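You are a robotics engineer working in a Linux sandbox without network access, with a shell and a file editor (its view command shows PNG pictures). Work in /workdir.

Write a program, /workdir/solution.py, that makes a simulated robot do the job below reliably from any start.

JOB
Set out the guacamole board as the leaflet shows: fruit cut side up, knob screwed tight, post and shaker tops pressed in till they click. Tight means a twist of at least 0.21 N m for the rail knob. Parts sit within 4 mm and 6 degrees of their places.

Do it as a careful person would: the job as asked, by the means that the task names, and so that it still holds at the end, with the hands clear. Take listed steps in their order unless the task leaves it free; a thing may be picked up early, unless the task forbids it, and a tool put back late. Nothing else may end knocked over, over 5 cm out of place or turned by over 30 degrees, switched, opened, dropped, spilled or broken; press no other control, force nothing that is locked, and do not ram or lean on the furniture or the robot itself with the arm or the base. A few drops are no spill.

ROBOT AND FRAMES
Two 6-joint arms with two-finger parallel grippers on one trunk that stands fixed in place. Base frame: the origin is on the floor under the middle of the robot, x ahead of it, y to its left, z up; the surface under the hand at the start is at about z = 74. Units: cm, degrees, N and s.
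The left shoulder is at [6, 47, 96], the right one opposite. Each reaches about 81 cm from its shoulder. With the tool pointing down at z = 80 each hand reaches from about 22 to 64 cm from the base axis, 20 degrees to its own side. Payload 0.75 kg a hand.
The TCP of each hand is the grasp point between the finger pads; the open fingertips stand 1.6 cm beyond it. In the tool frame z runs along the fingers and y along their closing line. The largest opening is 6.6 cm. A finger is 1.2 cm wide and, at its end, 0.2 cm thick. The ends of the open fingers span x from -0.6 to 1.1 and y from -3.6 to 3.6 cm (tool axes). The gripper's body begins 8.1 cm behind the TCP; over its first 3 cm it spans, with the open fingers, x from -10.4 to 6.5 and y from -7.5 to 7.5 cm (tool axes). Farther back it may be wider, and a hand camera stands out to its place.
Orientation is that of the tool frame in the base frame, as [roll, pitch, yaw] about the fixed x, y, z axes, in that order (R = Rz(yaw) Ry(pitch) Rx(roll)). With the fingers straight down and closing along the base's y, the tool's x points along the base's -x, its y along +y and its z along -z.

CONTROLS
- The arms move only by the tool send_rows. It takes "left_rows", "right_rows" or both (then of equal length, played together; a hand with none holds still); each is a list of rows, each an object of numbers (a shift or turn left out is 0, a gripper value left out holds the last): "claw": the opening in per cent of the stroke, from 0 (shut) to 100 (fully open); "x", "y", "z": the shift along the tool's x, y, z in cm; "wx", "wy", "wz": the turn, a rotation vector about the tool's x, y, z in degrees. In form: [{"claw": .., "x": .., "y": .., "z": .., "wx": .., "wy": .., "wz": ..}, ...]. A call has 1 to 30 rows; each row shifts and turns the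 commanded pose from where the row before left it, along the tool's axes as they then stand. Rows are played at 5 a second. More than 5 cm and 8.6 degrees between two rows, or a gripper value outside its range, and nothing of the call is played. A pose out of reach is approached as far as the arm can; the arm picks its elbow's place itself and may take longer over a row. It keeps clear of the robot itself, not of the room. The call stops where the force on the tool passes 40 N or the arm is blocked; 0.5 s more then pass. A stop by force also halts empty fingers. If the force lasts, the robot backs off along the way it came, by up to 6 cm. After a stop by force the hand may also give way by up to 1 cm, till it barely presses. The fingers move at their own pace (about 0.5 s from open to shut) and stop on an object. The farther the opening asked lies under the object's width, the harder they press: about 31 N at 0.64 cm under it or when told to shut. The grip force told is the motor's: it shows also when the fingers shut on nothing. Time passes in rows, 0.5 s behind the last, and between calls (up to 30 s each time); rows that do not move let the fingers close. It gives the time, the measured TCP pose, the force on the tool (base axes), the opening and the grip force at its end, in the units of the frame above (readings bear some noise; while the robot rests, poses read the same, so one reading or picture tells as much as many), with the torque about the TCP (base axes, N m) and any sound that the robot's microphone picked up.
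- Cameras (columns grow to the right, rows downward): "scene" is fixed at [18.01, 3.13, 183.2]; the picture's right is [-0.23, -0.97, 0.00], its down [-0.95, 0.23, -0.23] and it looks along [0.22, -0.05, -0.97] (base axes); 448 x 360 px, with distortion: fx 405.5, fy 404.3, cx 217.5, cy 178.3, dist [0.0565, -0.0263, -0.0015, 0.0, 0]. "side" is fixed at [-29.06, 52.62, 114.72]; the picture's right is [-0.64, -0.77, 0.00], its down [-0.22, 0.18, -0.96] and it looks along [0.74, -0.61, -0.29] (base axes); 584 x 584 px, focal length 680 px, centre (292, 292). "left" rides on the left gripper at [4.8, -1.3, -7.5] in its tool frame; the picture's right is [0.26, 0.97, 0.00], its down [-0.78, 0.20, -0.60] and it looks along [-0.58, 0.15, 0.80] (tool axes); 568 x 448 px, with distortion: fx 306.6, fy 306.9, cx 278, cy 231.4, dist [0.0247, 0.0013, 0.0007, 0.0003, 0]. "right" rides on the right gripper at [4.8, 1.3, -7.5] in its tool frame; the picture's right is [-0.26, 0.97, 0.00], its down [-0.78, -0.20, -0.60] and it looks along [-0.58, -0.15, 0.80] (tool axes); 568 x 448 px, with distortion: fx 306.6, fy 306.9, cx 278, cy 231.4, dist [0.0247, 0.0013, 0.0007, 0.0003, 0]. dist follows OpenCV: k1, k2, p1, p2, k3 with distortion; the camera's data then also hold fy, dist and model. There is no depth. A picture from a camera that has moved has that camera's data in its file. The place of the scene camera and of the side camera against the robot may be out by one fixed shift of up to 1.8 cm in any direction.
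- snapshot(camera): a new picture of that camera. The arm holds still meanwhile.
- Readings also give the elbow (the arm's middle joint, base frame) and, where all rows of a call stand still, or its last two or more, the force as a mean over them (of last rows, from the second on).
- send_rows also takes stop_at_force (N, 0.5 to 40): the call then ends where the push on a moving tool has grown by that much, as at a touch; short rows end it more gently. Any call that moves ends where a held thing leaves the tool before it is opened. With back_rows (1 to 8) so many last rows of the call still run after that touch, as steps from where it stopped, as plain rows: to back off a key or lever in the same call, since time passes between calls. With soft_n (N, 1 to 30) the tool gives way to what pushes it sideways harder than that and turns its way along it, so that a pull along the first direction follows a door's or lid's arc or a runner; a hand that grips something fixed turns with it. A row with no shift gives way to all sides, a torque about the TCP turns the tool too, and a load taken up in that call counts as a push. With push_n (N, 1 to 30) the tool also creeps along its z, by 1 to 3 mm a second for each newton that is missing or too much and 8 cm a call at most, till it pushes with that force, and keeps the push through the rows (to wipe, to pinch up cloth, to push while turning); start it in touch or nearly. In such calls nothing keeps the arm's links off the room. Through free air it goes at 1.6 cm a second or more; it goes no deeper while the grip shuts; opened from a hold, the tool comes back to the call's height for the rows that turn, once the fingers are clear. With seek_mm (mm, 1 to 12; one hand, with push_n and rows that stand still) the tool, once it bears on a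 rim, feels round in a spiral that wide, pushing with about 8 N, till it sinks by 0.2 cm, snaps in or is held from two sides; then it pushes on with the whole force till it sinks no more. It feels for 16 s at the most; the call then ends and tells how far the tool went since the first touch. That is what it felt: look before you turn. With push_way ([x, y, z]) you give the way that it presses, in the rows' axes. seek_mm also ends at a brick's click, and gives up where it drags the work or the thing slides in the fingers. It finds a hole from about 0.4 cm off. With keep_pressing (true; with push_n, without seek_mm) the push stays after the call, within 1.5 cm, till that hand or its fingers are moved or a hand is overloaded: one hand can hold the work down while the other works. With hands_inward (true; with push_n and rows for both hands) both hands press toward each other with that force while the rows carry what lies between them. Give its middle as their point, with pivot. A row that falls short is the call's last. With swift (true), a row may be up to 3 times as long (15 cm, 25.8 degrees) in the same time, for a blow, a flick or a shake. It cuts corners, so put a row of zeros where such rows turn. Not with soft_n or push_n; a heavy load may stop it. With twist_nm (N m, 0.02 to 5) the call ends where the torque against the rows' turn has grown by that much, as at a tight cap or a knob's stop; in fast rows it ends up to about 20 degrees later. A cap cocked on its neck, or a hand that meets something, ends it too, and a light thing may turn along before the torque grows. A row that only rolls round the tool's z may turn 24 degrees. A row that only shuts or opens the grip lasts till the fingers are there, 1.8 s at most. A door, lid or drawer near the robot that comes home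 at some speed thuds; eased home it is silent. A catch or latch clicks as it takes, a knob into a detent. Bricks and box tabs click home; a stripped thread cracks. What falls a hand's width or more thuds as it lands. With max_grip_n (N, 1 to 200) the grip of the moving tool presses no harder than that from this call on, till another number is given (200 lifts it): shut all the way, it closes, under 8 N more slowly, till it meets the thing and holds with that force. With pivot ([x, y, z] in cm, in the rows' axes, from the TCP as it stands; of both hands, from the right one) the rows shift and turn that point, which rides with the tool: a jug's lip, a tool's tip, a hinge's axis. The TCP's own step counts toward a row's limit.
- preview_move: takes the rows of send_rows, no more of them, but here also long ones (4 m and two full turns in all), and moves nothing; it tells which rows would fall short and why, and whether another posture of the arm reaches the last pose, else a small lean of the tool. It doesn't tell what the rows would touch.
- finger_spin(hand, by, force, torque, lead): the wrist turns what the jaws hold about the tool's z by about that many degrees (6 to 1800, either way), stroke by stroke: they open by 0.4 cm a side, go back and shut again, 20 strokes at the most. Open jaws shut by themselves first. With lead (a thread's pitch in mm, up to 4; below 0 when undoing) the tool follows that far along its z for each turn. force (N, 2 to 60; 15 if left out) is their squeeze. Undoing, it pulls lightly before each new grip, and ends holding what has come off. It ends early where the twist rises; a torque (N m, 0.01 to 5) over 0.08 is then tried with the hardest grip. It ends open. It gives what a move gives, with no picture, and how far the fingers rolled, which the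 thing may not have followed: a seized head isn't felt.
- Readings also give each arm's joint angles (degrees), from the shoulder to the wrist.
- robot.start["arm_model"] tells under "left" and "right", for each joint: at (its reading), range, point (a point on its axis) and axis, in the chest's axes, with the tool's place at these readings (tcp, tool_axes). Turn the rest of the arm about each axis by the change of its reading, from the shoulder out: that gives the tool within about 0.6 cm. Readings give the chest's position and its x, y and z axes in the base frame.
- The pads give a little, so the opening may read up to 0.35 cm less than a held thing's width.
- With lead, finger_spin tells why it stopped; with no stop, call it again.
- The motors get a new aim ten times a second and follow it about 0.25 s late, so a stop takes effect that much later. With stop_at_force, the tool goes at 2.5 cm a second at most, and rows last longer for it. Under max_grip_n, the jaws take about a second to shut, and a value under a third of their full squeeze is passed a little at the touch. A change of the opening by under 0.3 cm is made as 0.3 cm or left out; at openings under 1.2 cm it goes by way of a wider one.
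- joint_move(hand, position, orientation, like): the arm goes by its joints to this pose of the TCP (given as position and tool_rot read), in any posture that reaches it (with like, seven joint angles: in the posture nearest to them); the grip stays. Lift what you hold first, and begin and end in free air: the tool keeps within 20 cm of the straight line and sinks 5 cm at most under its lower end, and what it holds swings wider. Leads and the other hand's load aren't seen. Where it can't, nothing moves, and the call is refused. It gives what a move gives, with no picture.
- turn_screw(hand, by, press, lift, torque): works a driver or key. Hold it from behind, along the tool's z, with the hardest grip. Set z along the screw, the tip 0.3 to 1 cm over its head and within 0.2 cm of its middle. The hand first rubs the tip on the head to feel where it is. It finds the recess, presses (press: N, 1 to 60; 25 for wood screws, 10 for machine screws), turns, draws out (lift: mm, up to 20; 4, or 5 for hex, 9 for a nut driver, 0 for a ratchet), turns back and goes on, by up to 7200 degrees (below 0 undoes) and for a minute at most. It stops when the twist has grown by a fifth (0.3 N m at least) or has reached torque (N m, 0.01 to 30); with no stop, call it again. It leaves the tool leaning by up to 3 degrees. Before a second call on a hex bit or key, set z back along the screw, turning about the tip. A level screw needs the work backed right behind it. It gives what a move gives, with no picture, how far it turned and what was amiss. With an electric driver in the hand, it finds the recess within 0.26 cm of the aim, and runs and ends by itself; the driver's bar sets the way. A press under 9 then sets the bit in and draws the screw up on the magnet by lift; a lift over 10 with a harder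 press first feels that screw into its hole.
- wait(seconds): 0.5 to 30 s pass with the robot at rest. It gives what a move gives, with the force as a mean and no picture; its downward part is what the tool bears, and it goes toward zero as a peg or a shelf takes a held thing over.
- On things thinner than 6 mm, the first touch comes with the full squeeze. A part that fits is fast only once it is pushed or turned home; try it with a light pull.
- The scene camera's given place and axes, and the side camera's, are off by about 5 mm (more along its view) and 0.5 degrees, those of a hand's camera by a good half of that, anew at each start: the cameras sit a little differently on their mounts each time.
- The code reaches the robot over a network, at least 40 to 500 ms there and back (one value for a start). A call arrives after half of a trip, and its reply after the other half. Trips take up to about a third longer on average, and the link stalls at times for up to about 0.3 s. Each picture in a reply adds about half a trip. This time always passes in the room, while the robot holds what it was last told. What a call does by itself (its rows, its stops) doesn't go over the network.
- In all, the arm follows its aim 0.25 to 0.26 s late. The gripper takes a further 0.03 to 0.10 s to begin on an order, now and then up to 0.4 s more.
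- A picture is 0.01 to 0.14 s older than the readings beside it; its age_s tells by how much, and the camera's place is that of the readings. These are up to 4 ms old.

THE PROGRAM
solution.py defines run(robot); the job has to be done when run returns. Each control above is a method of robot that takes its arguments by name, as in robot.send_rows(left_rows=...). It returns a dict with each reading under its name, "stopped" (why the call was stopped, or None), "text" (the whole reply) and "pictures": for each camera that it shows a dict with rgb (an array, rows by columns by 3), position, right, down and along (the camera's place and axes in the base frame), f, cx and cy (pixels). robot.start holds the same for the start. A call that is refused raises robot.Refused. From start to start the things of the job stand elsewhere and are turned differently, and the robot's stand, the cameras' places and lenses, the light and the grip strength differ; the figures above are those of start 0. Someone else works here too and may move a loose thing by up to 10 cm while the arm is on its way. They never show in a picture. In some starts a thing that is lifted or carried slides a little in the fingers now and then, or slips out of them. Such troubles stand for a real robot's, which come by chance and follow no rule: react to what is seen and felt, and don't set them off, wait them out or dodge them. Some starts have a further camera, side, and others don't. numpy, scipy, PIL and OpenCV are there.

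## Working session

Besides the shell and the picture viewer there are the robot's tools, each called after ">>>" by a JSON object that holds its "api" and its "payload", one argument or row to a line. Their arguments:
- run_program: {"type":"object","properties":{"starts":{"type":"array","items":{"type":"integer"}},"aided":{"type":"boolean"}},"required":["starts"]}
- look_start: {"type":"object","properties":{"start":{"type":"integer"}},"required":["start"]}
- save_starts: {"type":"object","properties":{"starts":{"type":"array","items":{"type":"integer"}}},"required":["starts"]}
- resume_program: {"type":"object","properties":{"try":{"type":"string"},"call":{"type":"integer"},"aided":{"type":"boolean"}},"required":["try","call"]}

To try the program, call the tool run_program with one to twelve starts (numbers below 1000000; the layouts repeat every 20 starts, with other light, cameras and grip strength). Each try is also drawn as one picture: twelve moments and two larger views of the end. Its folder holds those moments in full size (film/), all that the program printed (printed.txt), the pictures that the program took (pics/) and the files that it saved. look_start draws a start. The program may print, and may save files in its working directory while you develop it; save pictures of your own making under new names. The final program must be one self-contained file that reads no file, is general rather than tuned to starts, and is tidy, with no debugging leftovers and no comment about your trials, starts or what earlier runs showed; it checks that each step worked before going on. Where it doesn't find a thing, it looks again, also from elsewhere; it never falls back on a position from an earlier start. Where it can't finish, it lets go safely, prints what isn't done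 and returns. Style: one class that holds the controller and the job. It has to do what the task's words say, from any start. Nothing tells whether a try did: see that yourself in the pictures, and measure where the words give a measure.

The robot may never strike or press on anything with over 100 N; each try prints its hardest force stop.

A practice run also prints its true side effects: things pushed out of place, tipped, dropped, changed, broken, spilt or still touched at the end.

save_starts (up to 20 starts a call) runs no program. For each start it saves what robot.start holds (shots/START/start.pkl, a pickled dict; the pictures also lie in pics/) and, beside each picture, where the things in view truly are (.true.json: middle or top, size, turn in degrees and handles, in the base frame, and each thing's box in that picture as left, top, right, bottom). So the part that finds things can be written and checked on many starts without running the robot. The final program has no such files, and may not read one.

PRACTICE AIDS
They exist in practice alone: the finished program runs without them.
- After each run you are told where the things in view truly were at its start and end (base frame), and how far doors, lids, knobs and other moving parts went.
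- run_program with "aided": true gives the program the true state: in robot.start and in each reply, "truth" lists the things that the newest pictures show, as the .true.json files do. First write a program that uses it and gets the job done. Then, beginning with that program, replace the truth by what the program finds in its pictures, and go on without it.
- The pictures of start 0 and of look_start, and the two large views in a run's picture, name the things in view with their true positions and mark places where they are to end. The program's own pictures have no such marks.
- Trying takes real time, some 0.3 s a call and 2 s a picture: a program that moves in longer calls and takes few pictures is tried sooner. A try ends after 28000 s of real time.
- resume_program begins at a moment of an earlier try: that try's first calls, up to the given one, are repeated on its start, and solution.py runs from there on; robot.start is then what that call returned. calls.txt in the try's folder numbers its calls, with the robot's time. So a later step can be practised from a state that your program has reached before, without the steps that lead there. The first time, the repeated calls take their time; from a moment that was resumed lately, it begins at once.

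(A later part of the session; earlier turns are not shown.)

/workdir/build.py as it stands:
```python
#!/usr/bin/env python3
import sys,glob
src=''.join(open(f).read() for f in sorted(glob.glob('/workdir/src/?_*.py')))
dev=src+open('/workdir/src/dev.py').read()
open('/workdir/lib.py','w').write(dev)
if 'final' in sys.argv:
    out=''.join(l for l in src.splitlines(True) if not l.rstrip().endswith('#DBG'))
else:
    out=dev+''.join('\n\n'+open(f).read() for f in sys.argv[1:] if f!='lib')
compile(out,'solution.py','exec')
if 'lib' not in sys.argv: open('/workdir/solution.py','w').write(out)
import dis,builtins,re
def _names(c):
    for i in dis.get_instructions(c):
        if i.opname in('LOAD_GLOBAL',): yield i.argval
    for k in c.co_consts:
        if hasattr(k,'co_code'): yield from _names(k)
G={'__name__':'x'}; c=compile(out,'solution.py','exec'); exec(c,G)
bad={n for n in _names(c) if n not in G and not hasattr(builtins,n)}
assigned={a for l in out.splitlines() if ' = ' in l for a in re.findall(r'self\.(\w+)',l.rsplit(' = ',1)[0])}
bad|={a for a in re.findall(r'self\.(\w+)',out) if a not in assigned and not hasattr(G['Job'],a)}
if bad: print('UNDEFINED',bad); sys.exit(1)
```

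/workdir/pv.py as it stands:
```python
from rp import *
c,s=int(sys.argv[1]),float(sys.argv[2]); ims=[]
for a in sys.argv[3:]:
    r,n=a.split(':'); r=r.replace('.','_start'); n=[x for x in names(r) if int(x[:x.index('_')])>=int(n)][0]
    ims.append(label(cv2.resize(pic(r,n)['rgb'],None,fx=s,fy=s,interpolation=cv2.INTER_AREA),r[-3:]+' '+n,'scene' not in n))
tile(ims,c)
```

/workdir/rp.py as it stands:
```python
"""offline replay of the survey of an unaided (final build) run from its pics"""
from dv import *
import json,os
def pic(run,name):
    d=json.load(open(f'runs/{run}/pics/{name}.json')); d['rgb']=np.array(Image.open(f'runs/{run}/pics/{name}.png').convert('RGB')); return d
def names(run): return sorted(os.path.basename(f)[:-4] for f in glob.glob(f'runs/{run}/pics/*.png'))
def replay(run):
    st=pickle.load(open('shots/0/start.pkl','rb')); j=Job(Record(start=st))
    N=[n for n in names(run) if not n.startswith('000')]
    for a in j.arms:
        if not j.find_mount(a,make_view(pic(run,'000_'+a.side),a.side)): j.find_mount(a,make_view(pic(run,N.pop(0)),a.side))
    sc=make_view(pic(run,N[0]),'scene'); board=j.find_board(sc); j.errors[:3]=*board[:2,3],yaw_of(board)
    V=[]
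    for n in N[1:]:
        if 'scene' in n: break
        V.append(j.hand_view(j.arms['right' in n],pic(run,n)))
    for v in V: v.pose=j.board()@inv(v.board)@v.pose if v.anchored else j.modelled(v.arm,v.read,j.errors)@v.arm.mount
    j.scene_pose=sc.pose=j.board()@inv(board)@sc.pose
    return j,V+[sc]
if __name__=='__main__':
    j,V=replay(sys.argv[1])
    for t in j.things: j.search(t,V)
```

>>> {"api": "run_program", "payload": {
  "starts": [404,410,411,412,414,415,417,418,405,406,402,419]
}}

```text
start 404: the program ran to its end; ended at 1129 s after 621 calls; force stops 0; side effects: none; picture: runs/030_start404/film.png
truly, at the start (base frame, cm): guacamole board middle [48.6, -7.7, 75.2], turned -86.0 degrees; cup rail middle [29.7, -1.1, 74.6], turned -87.0 degrees; onion cup middle [64.4, -32.5, 76.6], turned -155.0 degrees; tomato cup middle [46.9, 21.4, 77.1], turned -87.0 degrees; cilantro cup middle [41.1, 18.8, 77.1], turned -93.0 degrees; chili cup middle [53.9, -42.8, 77.1], turned -115.0 degrees; stone mortar middle [59.5, 35.8, 77.1], turned 8.0 degrees; stone pestle middle [46.3, -46.2, 78.0], turned -88.0 degrees; halved avocado middle [39.6, 31.0, 75.9], turned 93.0 degrees; halved lime middle [32.6, -35.2, 75.8], turned -88.0 degrees; halved avocado middle [32.2, 30.6, 75.9], turned 93.0 degrees; halved lime middle [32.8, -44.0, 75.8], turned -88.0 degrees; salt pot middle [46.1, -33.4, 76.6], turned -88.0 degrees; pepper pot middle [46.3, -39.8, 76.6], turned -88.0 degrees; rail post middle [56.0, 19.9, 77.4], turned -49.0 degrees; rail knob middle [32.1, 20.6, 76.3], turned -87.0 degrees
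truly, at the end (base frame, cm): guacamole board middle [48.3, -7.9, 75.2], turned -87.0 degrees; cup rail middle [56.1, -7.4, 79.2], turned 94.0 degrees; onion cup middle [55.2, 3.4, 78.9], turned -93.0 degrees; tomato cup middle [55.7, -2.8, 78.9], turned -177.0 degrees; cilantro cup middle [56.5, -12.2, 78.9], turned -71.0 degrees; chili cup middle [56.9, -18.3, 78.9], turned -69.0 degrees; stone mortar middle [44.1, -8.0, 78.2], turned -86.0 degrees; stone pestle middle [50.2, -14.2, 78.8], turned -106.0 degrees; halved avocado middle [46.9, 3.2, 76.7], turned 93.0 degrees; halved lime middle [40.6, -17.2, 76.7], turned -79.0 degrees; halved avocado middle [39.5, 2.9, 76.7], turned 94.0 degrees; halved lime middle [41.2, -23.1, 76.7], turned 34.0 degrees; salt pot middle [46.7, -18.1, 77.4], turned -42.0 degrees; pepper pot middle [47.0, -23.0, 77.4], turned -35.0 degrees; rail post middle [56.1, -7.4, 78.2], turned -89.0 degrees; rail knob middle [56.1, -7.4, 81.6], turned -105.0 degrees
The board is set out.

start 410: the program ran to its end; ended at 1049 s after 585 calls; force stops 0; side effects: none; picture: runs/030_start410/film.png
truly, at the start (base frame, cm): guacamole board middle [48.1, -11.9, 75.2], turned -85.0 degrees; cup rail middle [29.2, -14.8, 74.6], turned -88.0 degrees; onion cup middle [61.9, -40.4, 76.6], turned 53.0 degrees; tomato cup middle [47.6, 15.5, 77.1], turned -94.0 degrees; cilantro cup middle [40.0, 16.1, 77.1], turned -94.0 degrees; chili cup middle [70.7, -45.6, 76.6], turned -142.0 degrees; stone mortar middle [52.5, 24.8, 77.4], turned -94.0 degrees; stone pestle middle [47.2, -52.2, 78.0], turned -90.0 degrees; halved avocado middle [41.6, 26.0, 75.9], turned 86.0 degrees; halved lime middle [33.4, -43.2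, 75.8], turned -179.0 degrees; halved avocado middle [32.9, 26.1, 75.9], turned -9.0 degrees; halved lime middle [33.8, -49.6, 75.8], turned -90.0 degrees; salt pot middle [48.2, -40.1, 76.6], turned -36.0 degrees; pepper pot middle [52.2, -46.6, 76.6], turned 66.0 degrees; rail post middle [56.3, 12.9, 77.4], turned 8.0 degrees; rail knob middle [34.5, 14.9, 76.3], turned 179.0 degrees
truly, at the end (base frame, cm): guacamole board middle [47.9, -12.0, 75.2], turned -85.0 degrees; cup rail middle [55.7, -11.4, 79.2], turned -85.0 degrees; onion cup middle [54.7, -0.5, 78.9], turned 110.0 degrees; tomato cup middle [55.2, -6.6, 78.9], turned -43.0 degrees; cilantro cup middle [56.1, -16.1, 78.9], turned -90.0 degrees; chili cup middle [56.6, -22.2, 78.9], turned -87.0 degrees; stone mortar middle [43.7, -12.3, 78.2], turned 154.0 degrees; stone pestle middle [49.9, -18.3, 78.8], turned -103.0 degrees; halved avocado middle [39.1, -1.6, 76.7], turned 95.0 degrees; halved lime middle [41.0, -27.4, 76.7], turned -54.0 degrees; halved avocado middle [46.1, -0.8, 76.7], turned 95.0 degrees; halved lime middle [40.6, -21.4, 76.7], turned -8.0 degrees; salt pot middle [46.5, -22.2, 77.4], turned 31.0 degrees; pepper pot middle [46.9, -27.1, 77.4], turned 133.0 degrees; rail post middle [55.7, -11.4, 78.2], turned -88.0 degrees; rail knob middle [55.7, -11.4, 81.6], turned 142.0 degrees
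Trying again: the tomato cup has turned too far in the fingers.
The board is set out.

start 411: the program ran to its end; ended at 833 s after 485 calls; force stops 0; side effects: none; picture: runs/030_start411/film.png
truly, at the start (base frame, cm): guacamole board middle [49.8, -9.6, 75.2], turned -92.0 degrees; cup rail middle [31.5, -13.4, 74.6], turned -85.0 degrees; onion cup middle [55.1, -38.3, 77.1], turned -170.0 degrees; tomato cup middle [45.9, 16.7, 77.1], turned -94.0 degrees; cilantro cup middle [36.4, 17.5, 77.1], turned 179.0 degrees; chili cup middle [65.4, -35.3, 76.6], turned -119.0 degrees; stone mortar middle [51.7, 35.2, 77.1], turned -27.0 degrees; stone pestle middle [47.2, -47.2, 78.0], turned -90.0 degrees; halved avocado middle [39.8, 27.1, 75.9], turned 86.0 degrees; halved lime middle [54.1, -45.6, 75.8], turned 91.0 degrees; halved avocado middle [32.4, 27.6, 75.9], turned 86.0 degrees; halved lime middle [31.7, -40.7, 75.8], turned -86.0 degrees; salt pot middle [41.7, -35.4, 76.6], turned -61.0 degrees; pepper pot middle [48.6, -38.0, 76.6], turned 100.0 degrees; rail post middle [62.2, 19.3, 76.9], turned -37.0 degrees; rail knob middle [31.1, 17.8, 76.3], turned -94.0 degrees
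truly, at the end (base frame, cm): guacamole board middle [49.8, -9.6, 75.2], turned -92.0 degrees; cup rail middle [57.6, -9.9, 79.2], turned -93.0 degrees; onion cup middle [55.1, -38.3, 77.1], turned -170.0 degrees; tomato cup middle [45.9, 16.7, 77.1], turned -94.0 degrees; cilantro cup middle [36.5, 17.6, 77.1], turned 179.0 degrees; chili cup middle [65.4, -35.3, 76.6], turned -119.0 degrees; stone mortar middle [45.6, -9.5, 78.2], turned -90.0 degrees; stone pestle middle [51.2, -16.0, 78.8], turned -110.0 degrees; halved avocado middle [49.5, 1.7, 76.7], turned 86.0 degrees; halved lime middle [41.3, -18.2, 76.7], turned 77.0 degrees; halved avocado middle [42.3, 1.9, 76.7], turned 88.0 degrees; halved lime middle [41.1, -24.2, 76.7], turned 32.0 degrees; salt pot middle [47.2, -19.6, 77.4], turned -16.0 degrees; pepper pot middle [47.1, -24.6, 77.4], turned 155.0 degrees; rail post middle [57.6, -9.9, 78.2], turned -92.0 degrees; rail knob middle [33.3, 15.5, 76.0], turned -150.0 degrees
Trying again: the knob slipped out of the fingers.
Trying again: the avocado has turned too far in the fingers.
Not done: knob, onion cup, tomato cup, cilantro cup, chili cup.

start 412: the program ran to its end; ended at 1511 s after 812 calls; force stops 0; side effects: none; picture: runs/030_start412/film.png
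truly, at the start (base frame, cm): guacamole board middle [48.2, -2.2, 75.2], turned -88.0 degrees; cup rail middle [30.3, 1.4, 74.6], turned -89.0 degrees; onion cup middle [53.1, -27.1, 77.1], turned 135.0 degrees; tomato cup middle [46.6, 24.4, 77.1], turned 90.0 degrees; cilantro cup middle [38.2, 24.6, 77.1], turned -87.0 degrees; chili cup middle [66.1, -33.0, 76.6], turned -86.0 degrees; stone mortar middle [50.2, 38.3, 77.4], turned -174.0 degrees; stone pestle middle [46.8, -41.6, 78.0], turned -90.0 degrees; halved avocado middle [38.4, 34.6, 75.9], turned 93.0 degrees; halved lime middle [33.5, -30.1, 75.8], turned -90.0 degrees; halved avocado middle [31.0, 34.1, 75.9], turned 93.0 degrees; halved lime middle [32.1, -40.9, 75.8], turned -60.0 degrees; salt pot middle [54.2, -40.2, 76.6], turned -151.0 degrees; pepper pot middle [47.1, -35.2, 76.6], turned -90.0 degrees; rail post middle [63.4, 30.9, 76.9], turned 40.0 degrees; rail knob middle [30.1, 23.2, 76.3], turned 41.0 degrees
truly, at the end (base frame, cm): guacamole board middle [48.1, -2.3, 75.2], turned -88.0 degrees; cup rail middle [55.9, -2.0, 79.2], turned -88.0 degrees; onion cup middle [55.6, 8.9, 78.9], turned -139.0 degrees; tomato cup middle [55.7, 2.7, 78.9], turned 118.0 degrees; cilantro cup middle [56.1, -6.7, 78.9], turned -105.0 degrees; chili cup middle [56.3, -12.8, 78.9], turned -44.0 degrees; stone mortar middle [44.0, -2.5, 78.2], turned 31.0 degrees; stone pestle middle [49.9, -8.6, 78.8], turned -130.0 degrees; halved avocado middle [47.1, 9.0, 76.7], turned 92.0 degrees; halved lime middle [40.4, -17.2, 76.7], turned 11.0 degrees; halved avocado middle [39.9, 8.7, 76.7], turned 91.0 degrees; halved lime middle [40.2, -11.4, 76.7], turned -120.0 degrees; salt pot middle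 [46.3, -12.4, 77.4], turned -86.0 degrees; pepper pot middle [46.4, -17.3, 77.4], turned -39.0 degrees; rail post middle [55.9, -2.0, 78.2], turned 0.0 degrees; rail knob middle [55.9, -2.0, 81.6], turned 113.0 degrees
Trying again: the onion cup is not seen where it was.
Trying again: the mortar did not go in.
The board is set out.

start 414: the program ran to its end; ended at 1024 s after 654 calls; force stops 0; side effects: none; picture: runs/030_start414/film.png
truly, at the start (base frame, cm): guacamole board middle [53.2, -8.5, 75.2], turned -90.0 degrees; cup rail middle [35.1, -11.3, 74.6], turned -85.0 degrees; onion cup middle [67.4, -43.5, 76.6], turned -8.0 degrees; tomato cup middle [51.2, 18.2, 77.1], turned -87.0 degrees; cilantro cup middle [43.6, 17.7, 77.1], turned -87.0 degrees; chili cup middle [61.6, -33.6, 77.1], turned -110.0 degrees; stone mortar middle [54.8, 28.0, 77.4], turned -87.0 degrees; stone pestle middle [51.5, -46.9, 78.0], turned -91.0 degrees; halved avocado middle [44.1, 27.3, 75.9], turned -84.0 degrees; halved lime middle [38.4, -35.2, 75.8], turned -91.0 degrees; halved avocado middle [35.2, 29.2, 75.9], turned 105.0 degrees; halved lime middle [38.2, -44.0, 75.8], turned -91.0 degrees; salt pot middle [53.7, -34.8, 76.6], turned 20.0 degrees; pepper pot middle [51.9, -40.5, 76.6], turned -91.0 degrees; rail post middle [61.1, 16.2, 77.4], turned -64.0 degrees; rail knob middle [35.6, 14.3, 76.3], turned 115.0 degrees
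truly, at the end (base frame, cm): guacamole board middle [53.2, -8.5, 75.2], turned -90.0 degrees; cup rail middle [61.0, -8.6, 79.2], turned -90.0 degrees; onion cup middle [60.9, 2.4, 78.9], turned 65.0 degrees; tomato cup middle [61.0, -3.9, 78.9], turned -137.0 degrees; cilantro cup middle [60.9, -13.3, 78.9], turned -127.0 degrees; chili cup middle [60.9, -19.5, 78.9], turned -77.0 degrees; stone mortar middle [48.9, -8.5, 78.2], turned -89.0 degrees; stone pestle middle [54.7, -14.9, 78.8], turned -110.0 degrees; halved avocado middle [52.4, 2.8, 76.7], turned 89.0 degrees; halved lime middle [45.0, -23.2, 76.7], turned 12.0 degrees; halved avocado middle [45.2, 2.8, 76.7], turned 89.0 degrees; halved lime middle [45.0, -17.4, 76.7], turned -113.0 degrees; salt pot middle [50.9, -18.6, 77.4], turned 69.0 degrees; pepper pot middle [50.9, -23.6, 77.4], turned -44.0 degrees; rail post middle [61.0, -8.6, 78.2], turned -92.0 degrees; rail knob middle [61.0, -8.6, 81.6], turned 74.0 degrees
The board is set out.

start 415: the program ran to its end; ended at 1165 s after 614 calls; force stops 0; side effects: none; picture: runs/030_start415/film.png
truly, at the start (base frame, cm): guacamole board middle [49.8, -8.0, 75.2], turned -88.0 degrees; cup rail middle [31.6, -9.8, 74.6], turned -85.0 degrees; onion cup middle [56.5, -36.2, 77.1], turned 174.0 degrees; tomato cup middle [46.7, 19.6, 77.1], turned -89.0 degrees; cilantro cup middle [39.1, 19.5, 77.1], turned -89.0 degrees; chili cup middle [66.0, -43.6, 76.6], turned -29.0 degrees; stone mortar middle [54.0, 31.0, 77.4], turned -154.0 degrees; stone pestle middle [45.3, -43.1, 78.0], turned -41.0 degrees; halved avocado middle [39.9, 29.1, 75.9], turned -60.0 degrees; halved lime middle [33.8, -35.8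, 75.8], turned -90.0 degrees; halved avocado middle [30.6, 27.0, 75.9], turned -96.0 degrees; halved lime middle [31.5, -47.2, 75.8], turned -104.0 degrees; salt pot middle [47.4, -34.4, 76.6], turned -90.0 degrees; pepper pot middle [39.9, -42.1, 76.6], turned -94.0 degrees; rail post middle [62.7, 15.4, 76.9], turned 4.0 degrees; rail knob middle [33.9, 16.6, 76.3], turned 17.0 degrees
truly, at the end (base frame, cm): guacamole board middle [49.6, -8.2, 75.2], turned -89.0 degrees; cup rail middle [57.3, -8.1, 79.2], turned -89.0 degrees; onion cup middle [57.1, 2.9, 78.9], turned -98.0 degrees; tomato cup middle [57.2, -3.3, 78.9], turned -35.0 degrees; cilantro cup middle [57.4, -12.8, 78.9], turned -110.0 degrees; chili cup middle [57.6, -18.9, 78.9], turned 19.0 degrees; stone mortar middle [45.3, -8.3, 78.2], turned -87.0 degrees; stone pestle middle [51.3, -14.6, 78.8], turned -62.0 degrees; halved avocado middle [48.4, 2.8, 76.8], turned 92.0 degrees; halved lime middle [41.7, -23.0, 76.7], turned 19.0 degrees; halved avocado middle [41.4, 2.8, 76.7], turned 91.0 degrees; halved lime middle [41.5, -17.1, 76.7], turned -70.0 degrees; salt pot middle [47.5, -18.3, 77.4], turned -39.0 degrees; pepper pot middle [47.6, -23.3, 77.4], turned -31.0 degrees; rail post middle [57.4, -8.1, 78.2], turned -90.0 degrees; rail knob middle [57.4, -8.1, 81.6], turned -37.0 degrees
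The board is set out.

start 417: the program ran to its end; ended at 985 s after 622 calls; force stops 0; side effects: none; picture: runs/030_start417/film.png
truly, at the start (base frame, cm): guacamole board middle [44.7, -8.6, 75.2], turned -89.0 degrees; cup rail middle [27.5, -14.1, 74.6], turned -89.0 degrees; onion cup middle [63.3, -34.8, 76.6], turned 106.0 degrees; tomato cup middle [43.3, 18.0, 77.1], turned -86.0 degrees; cilantro cup middle [35.7, 17.5, 77.1], turned -86.0 degrees; chili cup middle [49.7, -43.0, 77.1], turned -90.0 degrees; stone mortar middle [46.8, 27.9, 77.4], turned -86.0 degrees; stone pestle middle [42.2, -47.2, 78.0], turned -90.0 degrees; halved avocado middle [35.8, 27.5, 75.9], turned 94.0 degrees; halved lime middle [27.9, -37.1, 75.8], turned -75.0 degrees; halved avocado middle [28.4, 26.9, 75.9], turned 94.0 degrees; halved lime middle [28.8, -44.6, 75.8], turned -90.0 degrees; salt pot middle [41.0, -34.0, 76.6], turned 24.0 degrees; pepper pot middle [42.3, -39.3, 76.6], turned -179.0 degrees; rail post middle [49.4, 14.9, 77.4], turned -166.0 degrees; rail knob middle [30.0, 15.6, 76.3], turned -8.0 degrees
truly, at the end (base frame, cm): guacamole board middle [44.6, -8.6, 75.2], turned -89.0 degrees; cup rail middle [52.4, -8.5, 79.2], turned -89.0 degrees; onion cup middle [52.2, 2.4, 78.9], turned 124.0 degrees; tomato cup middle [52.3, -3.8, 78.9], turned -42.0 degrees; cilantro cup middle [52.5, -13.2, 78.9], turned -82.0 degrees; chili cup middle [52.5, -19.4, 78.9], turned -47.0 degrees; stone mortar middle [40.3, -8.6, 78.2], turned 150.0 degrees; stone pestle middle [46.3, -15.0, 78.8], turned -107.0 degrees; halved avocado middle [43.7, 2.6, 76.7], turned 91.0 degrees; halved lime middle [36.5, -23.6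, 76.7], turned 41.0 degrees; halved avocado middle [36.5, 2.4, 76.7], turned 91.0 degrees; halved lime middle [36.5, -17.5, 76.7], turned -18.0 degrees; salt pot middle [42.5, -18.7, 77.4], turned 34.0 degrees; pepper pot middle [42.6, -23.7, 77.4], turned -120.0 degrees; rail post middle [52.4, -8.5, 78.2], turned 91.0 degrees; rail knob middle [52.4, -8.5, 81.6], turned -48.0 degrees
Trying again: the shaker top slipped out of the fingers.
Trying again: the lime slipped out of the fingers.
The board is set out.

start 418: the program ran to its end; ended at 1020 s after 653 calls; force stops 0; side effects: none; picture: runs/030_start418/film.png
truly, at the start (base frame, cm): guacamole board middle [50.1, -9.5, 75.2], turned -87.0 degrees; cup rail middle [32.8, -10.9, 74.6], turned -88.0 degrees; onion cup middle [67.4, -41.1, 76.6], turned 119.0 degrees; tomato cup middle [47.6, 19.5, 77.1], turned -94.0 degrees; cilantro cup middle [40.0, 20.1, 77.1], turned -94.0 degrees; chili cup middle [56.9, -32.7, 77.1], turned -69.0 degrees; stone mortar middle [52.5, 28.8, 77.4], turned -94.0 degrees; stone pestle middle [47.2, -47.2, 78.0], turned -90.0 degrees; halved avocado middle [41.6, 30.0, 75.9], turned 86.0 degrees; halved lime middle [33.8, -35.8, 75.8], turned -90.0 degrees; halved avocado middle [34.2, 30.5, 75.9], turned 86.0 degrees; halved lime middle [33.8, -44.6, 75.8], turned -90.0 degrees; salt pot middle [47.4, -34.4, 76.6], turned -90.0 degrees; pepper pot middle [47.4, -40.8, 76.6], turned -90.0 degrees; rail post middle [56.9, 16.5, 77.4], turned -32.0 degrees; rail knob middle [30.5, 18.0, 76.3], turned -128.0 degrees
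truly, at the end (base frame, cm): guacamole board middle [49.7, -9.7, 75.2], turned -87.0 degrees; cup rail middle [57.5, -9.4, 79.2], turned -88.0 degrees; onion cup middle [57.0, 1.6, 78.9], turned -178.0 degrees; tomato cup middle [57.2, -4.7, 78.9], turned 163.0 degrees; cilantro cup middle [57.7, -14.1, 78.9], turned -107.0 degrees; chili cup middle [58.0, -20.3, 78.9], turned -30.0 degrees; stone mortar middle [45.5, -9.9, 78.2], turned 151.0 degrees; stone pestle middle [51.5, -16.0, 78.8], turned -164.0 degrees; halved avocado middle [41.0, 1.1, 76.7], turned 93.0 degrees; halved lime middle [42.0, -18.8, 76.7], turned -80.0 degrees; halved avocado middle [48.2, 1.5, 76.7], turned 93.0 degrees; halved lime middle [42.3, -24.7, 76.7], turned 31.0 degrees; salt pot middle [47.9, -19.8, 77.4], turned -41.0 degrees; pepper pot middle [48.1, -24.8, 77.4], turned -21.0 degrees; rail post middle [57.5, -9.3, 78.2], turned -87.0 degrees; rail knob middle [57.5, -9.3, 81.6], turned 176.0 degrees
Trying again: the onion cup is not seen where it was.
Trying again: the pestle slipped out of the fingers.
The board is set out.

start 405: the program ran to its end; ended at 1090 s after 663 calls; force stops 0; side effects: none; picture: runs/030_start405/film.png
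truly, at the start (base frame, cm): guacamole board middle [49.1, -9.0, 75.2], turned -95.0 degrees; cup rail middle [29.7, -12.2, 74.6], turned -92.0 degrees; onion cup middle [55.4, -32.5, 77.1], turned 44.0 degrees; tomato cup middle [46.4, 19.4, 77.1], turned -93.0 degrees; cilantro cup middle [38.8, 19.9, 77.1], turned -93.0 degrees; chili cup middle [68.3, -44.8, 76.6], turned -9.0 degrees; stone mortar middle [53.9, 30.8, 77.4], turned -111.0 degrees; stone pestle middle [47.2, -47.2, 78.0], turned -90.0 degrees; halved avocado middle [40.2, 29.7, 75.9], turned 87.0 degrees; halved lime middle [32.4, -34.3, 75.8], turned 149.0 degrees; halved avocado middle [32.8, 30.2, 75.9], turned 87.0 degrees; halved lime middle [35.3, -46.6, 75.8], turned 164.0 degrees; salt pot middle [47.4, -34.4, 76.6], turned -90.0 degrees; pepper pot middle [47.4, -40.8, 76.6], turned -90.0 degrees; rail post middle [55.9, 19.1, 77.4], turned 94.0 degrees; rail knob middle [31.3, 18.7, 76.3], turned -27.0 degrees
truly, at the end (base frame, cm): guacamole board middle [48.8, -9.1, 75.2], turned -95.0 degrees; cup rail middle [56.6, -9.8, 79.2], turned 85.0 degrees; onion cup middle [57.5, 1.1, 78.9], turned 137.0 degrees; tomato cup middle [56.9, -5.1, 78.9], turned -35.0 degrees; cilantro cup middle [56.2, -14.4, 78.9], turned -101.0 degrees; chili cup middle [55.6, -20.6, 78.9], turned 40.0 degrees; stone mortar middle [44.6, -8.8, 78.2], turned -93.0 degrees; stone pestle middle [49.8, -15.6, 78.8], turned -117.0 degrees; halved avocado middle [48.9, 2.2, 76.7], turned 82.0 degrees; halved lime middle [39.4, -23.3, 76.7], turned -111.0 degrees; halved avocado middle [41.8, 2.8, 76.7], turned 85.0 degrees; halved lime middle [40.0, -17.1, 76.7], turned -178.0 degrees; salt pot middle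 [45.7, -18.9, 77.4], turned -60.0 degrees; pepper pot middle [45.3, -23.9, 77.4], turned -43.0 degrees; rail post middle [56.6, -9.8, 78.2], turned -5.0 degrees; rail knob middle [56.6, -9.8, 81.6], turned -75.0 degrees
The board is set out.

start 406: the program ran to its end; ended at 1451 s after 820 calls; force stops 0; side effects: none; picture: runs/030_start406/film.png
truly, at the start (base frame, cm): guacamole board middle [54.2, -3.7, 75.2], turned -88.0 degrees; cup rail middle [35.8, -0.7, 74.6], turned -89.0 degrees; onion cup middle [59.7, -30.2, 77.1], turned -90.0 degrees; tomato cup middle [52.3, 20.9, 77.1], turned -12.0 degrees; cilantro cup middle [44.2, 22.2, 77.1], turned -87.0 degrees; chili cup middle [73.6, -37.0, 76.6], turned 15.0 degrees; stone mortar middle [56.7, 39.8, 77.3], turned -63.0 degrees; stone pestle middle [55.4, -41.7, 78.0], turned 40.0 degrees; halved avocado middle [44.5, 32.2, 75.9], turned 93.0 degrees; halved lime middle [38.8, -30.8, 75.8], turned -90.0 degrees; halved avocado middle [34.8, 31.1, 75.9], turned -88.0 degrees; halved lime middle [38.5, -43.8, 75.8], turned -54.0 degrees; salt pot middle [52.4, -29.4, 76.6], turned -90.0 degrees; pepper pot middle [54.0, -34.6, 76.6], turned 69.0 degrees; rail post middle [66.4, 25.2, 76.9], turned 9.0 degrees; rail knob middle [37.0, 21.9, 76.3], turned -87.0 degrees
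truly, at the end (base frame, cm): guacamole board middle [54.5, -3.9, 75.2], turned -90.0 degrees; cup rail middle [62.3, -3.9, 79.2], turned -89.0 degrees; onion cup middle [62.1, 7.0, 78.9], turned -41.0 degrees; tomato cup middle [62.2, 0.8, 78.9], turned -103.0 degrees; cilantro cup middle [62.4, -8.7, 78.9], turned -120.0 degrees; chili cup middle [62.4, -14.9, 78.9], turned 81.0 degrees; stone mortar middle [50.3, -3.9, 78.2], turned 148.0 degrees; stone pestle middle [56.1, -10.4, 78.8], turned 76.0 degrees; halved avocado middle [46.4, 7.2, 76.7], turned 91.0 degrees; halved lime middle [46.2, -18.8, 76.7], turned 9.0 degrees; halved avocado middle [53.8, 7.2, 76.7], turned 90.0 degrees; halved lime middle [46.4, -12.6, 76.7], turned 133.0 degrees; salt pot middle [52.3, -14.0, 77.4], turned -91.0 degrees; pepper pot middle [52.3, -19.0, 77.4], turned 163.0 degrees; rail post middle [62.3, -3.9, 78.2], turned 178.0 degrees; rail knob middle [62.3, -3.9, 81.6], turned 153.0 degrees
Trying again: the pepper pot slipped out of the fingers.
Trying again: the arm was stopped on its way.
The board is set out.

start 402: the program ran to its end; ended at 1175 s after 659 calls; force stops 0; side effects: none; picture: runs/030_start402/film.png
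truly, at the start (base frame, cm): guacamole board middle [54.5, -4.1, 75.2], turned -89.0 degrees; cup rail middle [35.4, -5.2, 74.6], turned -99.0 degrees; onion cup middle [58.9, -30.4, 77.1], turned -92.0 degrees; tomato cup middle [52.4, 23.0, 77.1], turned -70.0 degrees; cilantro cup middle [45.1, 23.8, 77.1], turned -86.0 degrees; chili cup middle [73.2, -31.6, 76.6], turned 10.0 degrees; stone mortar middle [63.5, 38.7, 77.3], turned 92.0 degrees; stone pestle middle [51.1, -42.2, 78.0], turned -92.0 degrees; halved avocado middle [45.1, 33.8, 75.9], turned 94.0 degrees; halved lime middle [38.0, -30.4, 75.8], turned -92.0 degrees; halved avocado middle [37.8, 33.2, 75.9], turned 94.0 degrees; halved lime middle [34.8, -40.8, 75.9], turned 160.0 degrees; salt pot middle [51.7, -34.5, 76.6], turned -137.0 degrees; pepper pot middle [44.3, -36.8, 76.6], turned 132.0 degrees; rail post middle [60.4, 22.2, 77.4], turned 32.0 degrees; rail knob middle [35.7, 20.4, 76.3], turned -117.0 degrees
truly, at the end (base frame, cm): guacamole board middle [54.3, -4.2, 75.2], turned -89.0 degrees; cup rail middle [62.1, -4.1, 79.2], turned -89.0 degrees; onion cup middle [61.9, 6.7, 78.9], turned -42.0 degrees; tomato cup middle [62.0, 0.6, 78.9], turned -145.0 degrees; cilantro cup middle [62.2, -8.8, 78.9], turned -143.0 degrees; chili cup middle [62.2, -15.0, 78.9], turned 40.0 degrees; stone mortar middle [50.1, -4.2, 78.2], turned 31.0 degrees; stone pestle middle [56.0, -10.5, 78.8], turned -51.0 degrees; halved avocado middle [53.4, 7.1, 76.7], turned 92.0 degrees; halved lime middle [46.5, -19.0, 76.7], turned 5.0 degrees; halved avocado middle [46.3, 7.0, 76.7], turned 91.0 degrees; halved lime middle [46.2, -13.1, 76.7], turned -137.0 degrees; salt pot middle [52.1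, -14.3, 77.4], turned -96.0 degrees; pepper pot middle [52.2, -19.2, 77.4], turned 174.0 degrees; rail post middle [62.1, -4.1, 78.2], turned -1.0 degrees; rail knob middle [62.1, -4.1, 81.6], turned -158.0 degrees
The board is set out.

start 419: the program ran to its end; ended at 1135 s after 503 calls; force stops 0; side effects: none; picture: runs/030_start419/film.png
truly, at the start (base frame, cm): guacamole board middle [54.7, -9.2, 75.2], turned -86.0 degrees; cup rail middle [35.1, -7.0, 74.6], turned -96.0 degrees; onion cup middle [58.6, -35.4, 77.1], turned -90.0 degrees; tomato cup middle [51.8, 15.6, 77.1], turned -54.0 degrees; cilantro cup middle [45.2, 17.8, 77.1], turned -90.0 degrees; chili cup middle [71.9, -39.1, 76.6], turned 178.0 degrees; stone mortar middle [60.8, 31.8, 77.4], turned 128.0 degrees; stone pestle middle [54.6, -46.0, 78.0], turned -55.0 degrees; halved avocado middle [46.0, 27.8, 75.9], turned 90.0 degrees; halved lime middle [37.7, -36.0, 75.8], turned -90.0 degrees; halved avocado middle [38.6, 27.8, 75.9], turned 90.0 degrees; halved lime middle [35.3, -48.9, 75.8], turned 0.0 degrees; salt pot middle [52.9, -34.3, 76.6], turned -149.0 degrees; pepper pot middle [52.7, -40.0, 76.6], turned -6.0 degrees; rail post middle [69.3, 18.6, 76.2], turned 105.0 degrees; rail knob middle [38.0, 17.8, 76.3], turned -90.0 degrees
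truly, at the end (base frame, cm): guacamole board middle [54.7, -9.2, 75.2], turned -86.0 degrees; cup rail middle [35.1, -7.0, 74.6], turned -96.0 degrees; onion cup middle [58.6, -35.4, 77.1], turned -90.0 degrees; tomato cup middle [51.8, 15.6, 77.1], turned -54.0 degrees; cilantro cup middle [45.2, 17.8, 77.1], turned -90.0 degrees; chili cup middle [71.9, -39.1, 76.6], turned 178.0 degrees; stone mortar middle [50.5, -9.5, 78.2], turned 156.0 degrees; stone pestle middle [56.7, -15.5, 78.8], turned -70.0 degrees; halved avocado middle [53.2, 1.9, 76.7], turned 94.0 degrees; halved lime middle [47.5, -24.3, 76.7], turned 20.0 degrees; halved avocado middle [46.1, 1.4, 76.7], turned 91.0 degrees; halved lime middle [47.0, -18.5, 76.7], turned 85.0 degrees; salt pot middle [53.1, -19.3, 77.4], turned -85.0 degrees; pepper pot middle [53.5, -24.3, 77.4], turned 45.0 degrees; rail post middle [69.3, 18.6, 76.2], turned 105.0 degrees; rail knob middle [38.0, 17.8, 76.3], turned -90.0 degrees
Not done: post, rail, knob, onion cup, tomato cup, cilantro cup, chili cup.
```

```bash
cd /workdir; ./build.py lib; sed -i 's/    for t in j.things: j.search(t,V)/    for t in j.things:\n        if j.search(t,V) and t.shape is TRAY: j.find_casts(V)/' rp.py; ./py rp.py 030_start419 2>&1 | grep -v 'innov\|view' | cut -c1-170; for r in 419 411; do ls runs/030_start$r/pics/*.png | xargs -n1 basename | sed 's/.png//' | sed -n 20,60p | tr '\n' ' '; echo; done;  ./py pv.py 3 .75 030.419:36 030.419:39 030.419:41 030.419:46 030.419:48 030.419:50
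```

```text
[0 0s] mount left 0.91 [ 0.01  0.09 -0.25]
[0 0s] mount right 0.92 [-0.35  0.06  0.56]
[0 0s] board 0.89 1.00 [ 53.81 -11.07  77.72] 3.10
[0 0s] search leaflet [(0.88, 0.96), (0.56, 0.96), (0.5, 0.95)] [70.51 -0.55 74.43]
[0 0s] search tray [(0.74, 0.98), (0.65, 0.98), (0.37, 0.97)] [ 48.31 -41.24  74.15]
[0 0s] casts {'left': array([0.  , 0.05, 0.02], dtype=float32), 'right': array([ 0.  , -0.04, -0.03], dtype=float32), 'scene': array([0.  , 0.04, 0.05], dtype=float32)}
[0 0s] search tray [(0.65, 0.98), (0.53, 0.9), (0.52, 0.96)] [48.84 24.28 74.15]
[0 0s] casts {'left': array([0.  , 0.04, 0.03], dtype=float32), 'right': array([ 0.  , -0.03, -0.03], dtype=float32), 'scene': array([0.  , 0.02, 0.02], dtype=float32)}
[0 0s] search rail [(0.92, 0.98), (0.41, 0.98), (0.0, 0.0)] [35.33 -6.92 74.07]
[0 0s] search mortar [(0.75, 0.84), (0.72, 0.82), (0.72, 0.83)] [60.84 31.88 74.5 ]
[0 0s] search onion cup [(0.78, 0.57), (0.21, 0.36), (0.16, 0.26)] [ 58.83 -35.3   74.58]
[0 0s] search tomato cup [(0.76, 0.63), (0.21, 0.52), (0.12, 0.22)] [51.91 15.69 74.59]
[0 0s] search cilantro cup [(0.75, 0.72), (0.25, 0.7), (0.18, 0.41)] [45.3  17.94 74.63]
[0 0s] search lime [(0.88, 0.79), (0.83, 0.89), (0.65, 0.51)] [ 35.6  -48.84  74.57]
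[0 0s] search lime [(0.83, 0.89), (0.65, 0.51), (0.59, 0.44)] [ 38.01 -35.85  74.57]
[0 0s] search avocado [(0.82, 0.71), (0.8, 0.78), (0.67, 0.6)] [46.22 28.   74.67]
[0 0s] search avocado [(0.8, 0.78), (0.78, 0.78), (0.68, 0.73)] [38.81 27.79 74.65]
[0 0s] search chili cup [(0.86, 0.6), (0.26, 0.38), (0.2, 0.3)] [ 72.38 -39.13  73.8 ]
[0 0s] search knob [(0.76, 0.4), (0.24, 0.47), (0.23, 0.38)] [38.11 17.86 74.6 ]
[0 0s] search pestle [(0.85, 0.86), (0.33, 0.62), (0.12, 0.19)] [ 54.84 -45.89  74.47]
[0 0s] search pepper pot [(0.75, 0.62), (0.2, 0.35), (0.19, 0.21)] [ 52.96 -39.93  74.5 ]
[0 0s] search salt pot [(0.79, 0.69), (0.34, 0.54), (0.3, 0.48)] [ 53.15 -34.16  74.51]
[0 0s] search shaker top [(0.77, 0.63), (0.76, 0.67), (0.3, 0.51)] [ 44.18 -43.34  74.42]
[0 0s] search shaker top [(0.76, 0.67), (0.3, 0.51), (0.23, 0.63)] [ 37.64 -41.59  74.41]
[0 0s] search post [(0.39, 0.3), (0.34, 0.35), (0.34, 0.39)] [66.71 18.79 75.29]
045_scene 047_right 050_right 052_right 055_right 057_right 060_right 062_right 066_left 069_left 071_left 074_left 076_left 078_left 081_scene 084_right 086_right 088_right 091_right 093_right 095_right 097_right 101_left 103_left 105_left 108_left 110_left 112_left 114_left 117_scene 118_scene 120_left 122_left 125_left 127_left 130_left 133_left 145_left 147_left 149_left 162_left 
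044_scene 047_left 049_left 054_left 062_left 066_right 068_right 073_right 081_right 087_right 089_scene 091_right 094_right 099_right 103_right 111_right 114_right 117_scene 119_right 121_right 130_left 133_left 136_left 139_scene 141_left 144_left 146_scene 148_left 150_left 152_left 155_left 157_left 159_left 164_left 166_left 168_left 175_left 177_left 179_left 189_left 192_left 
```

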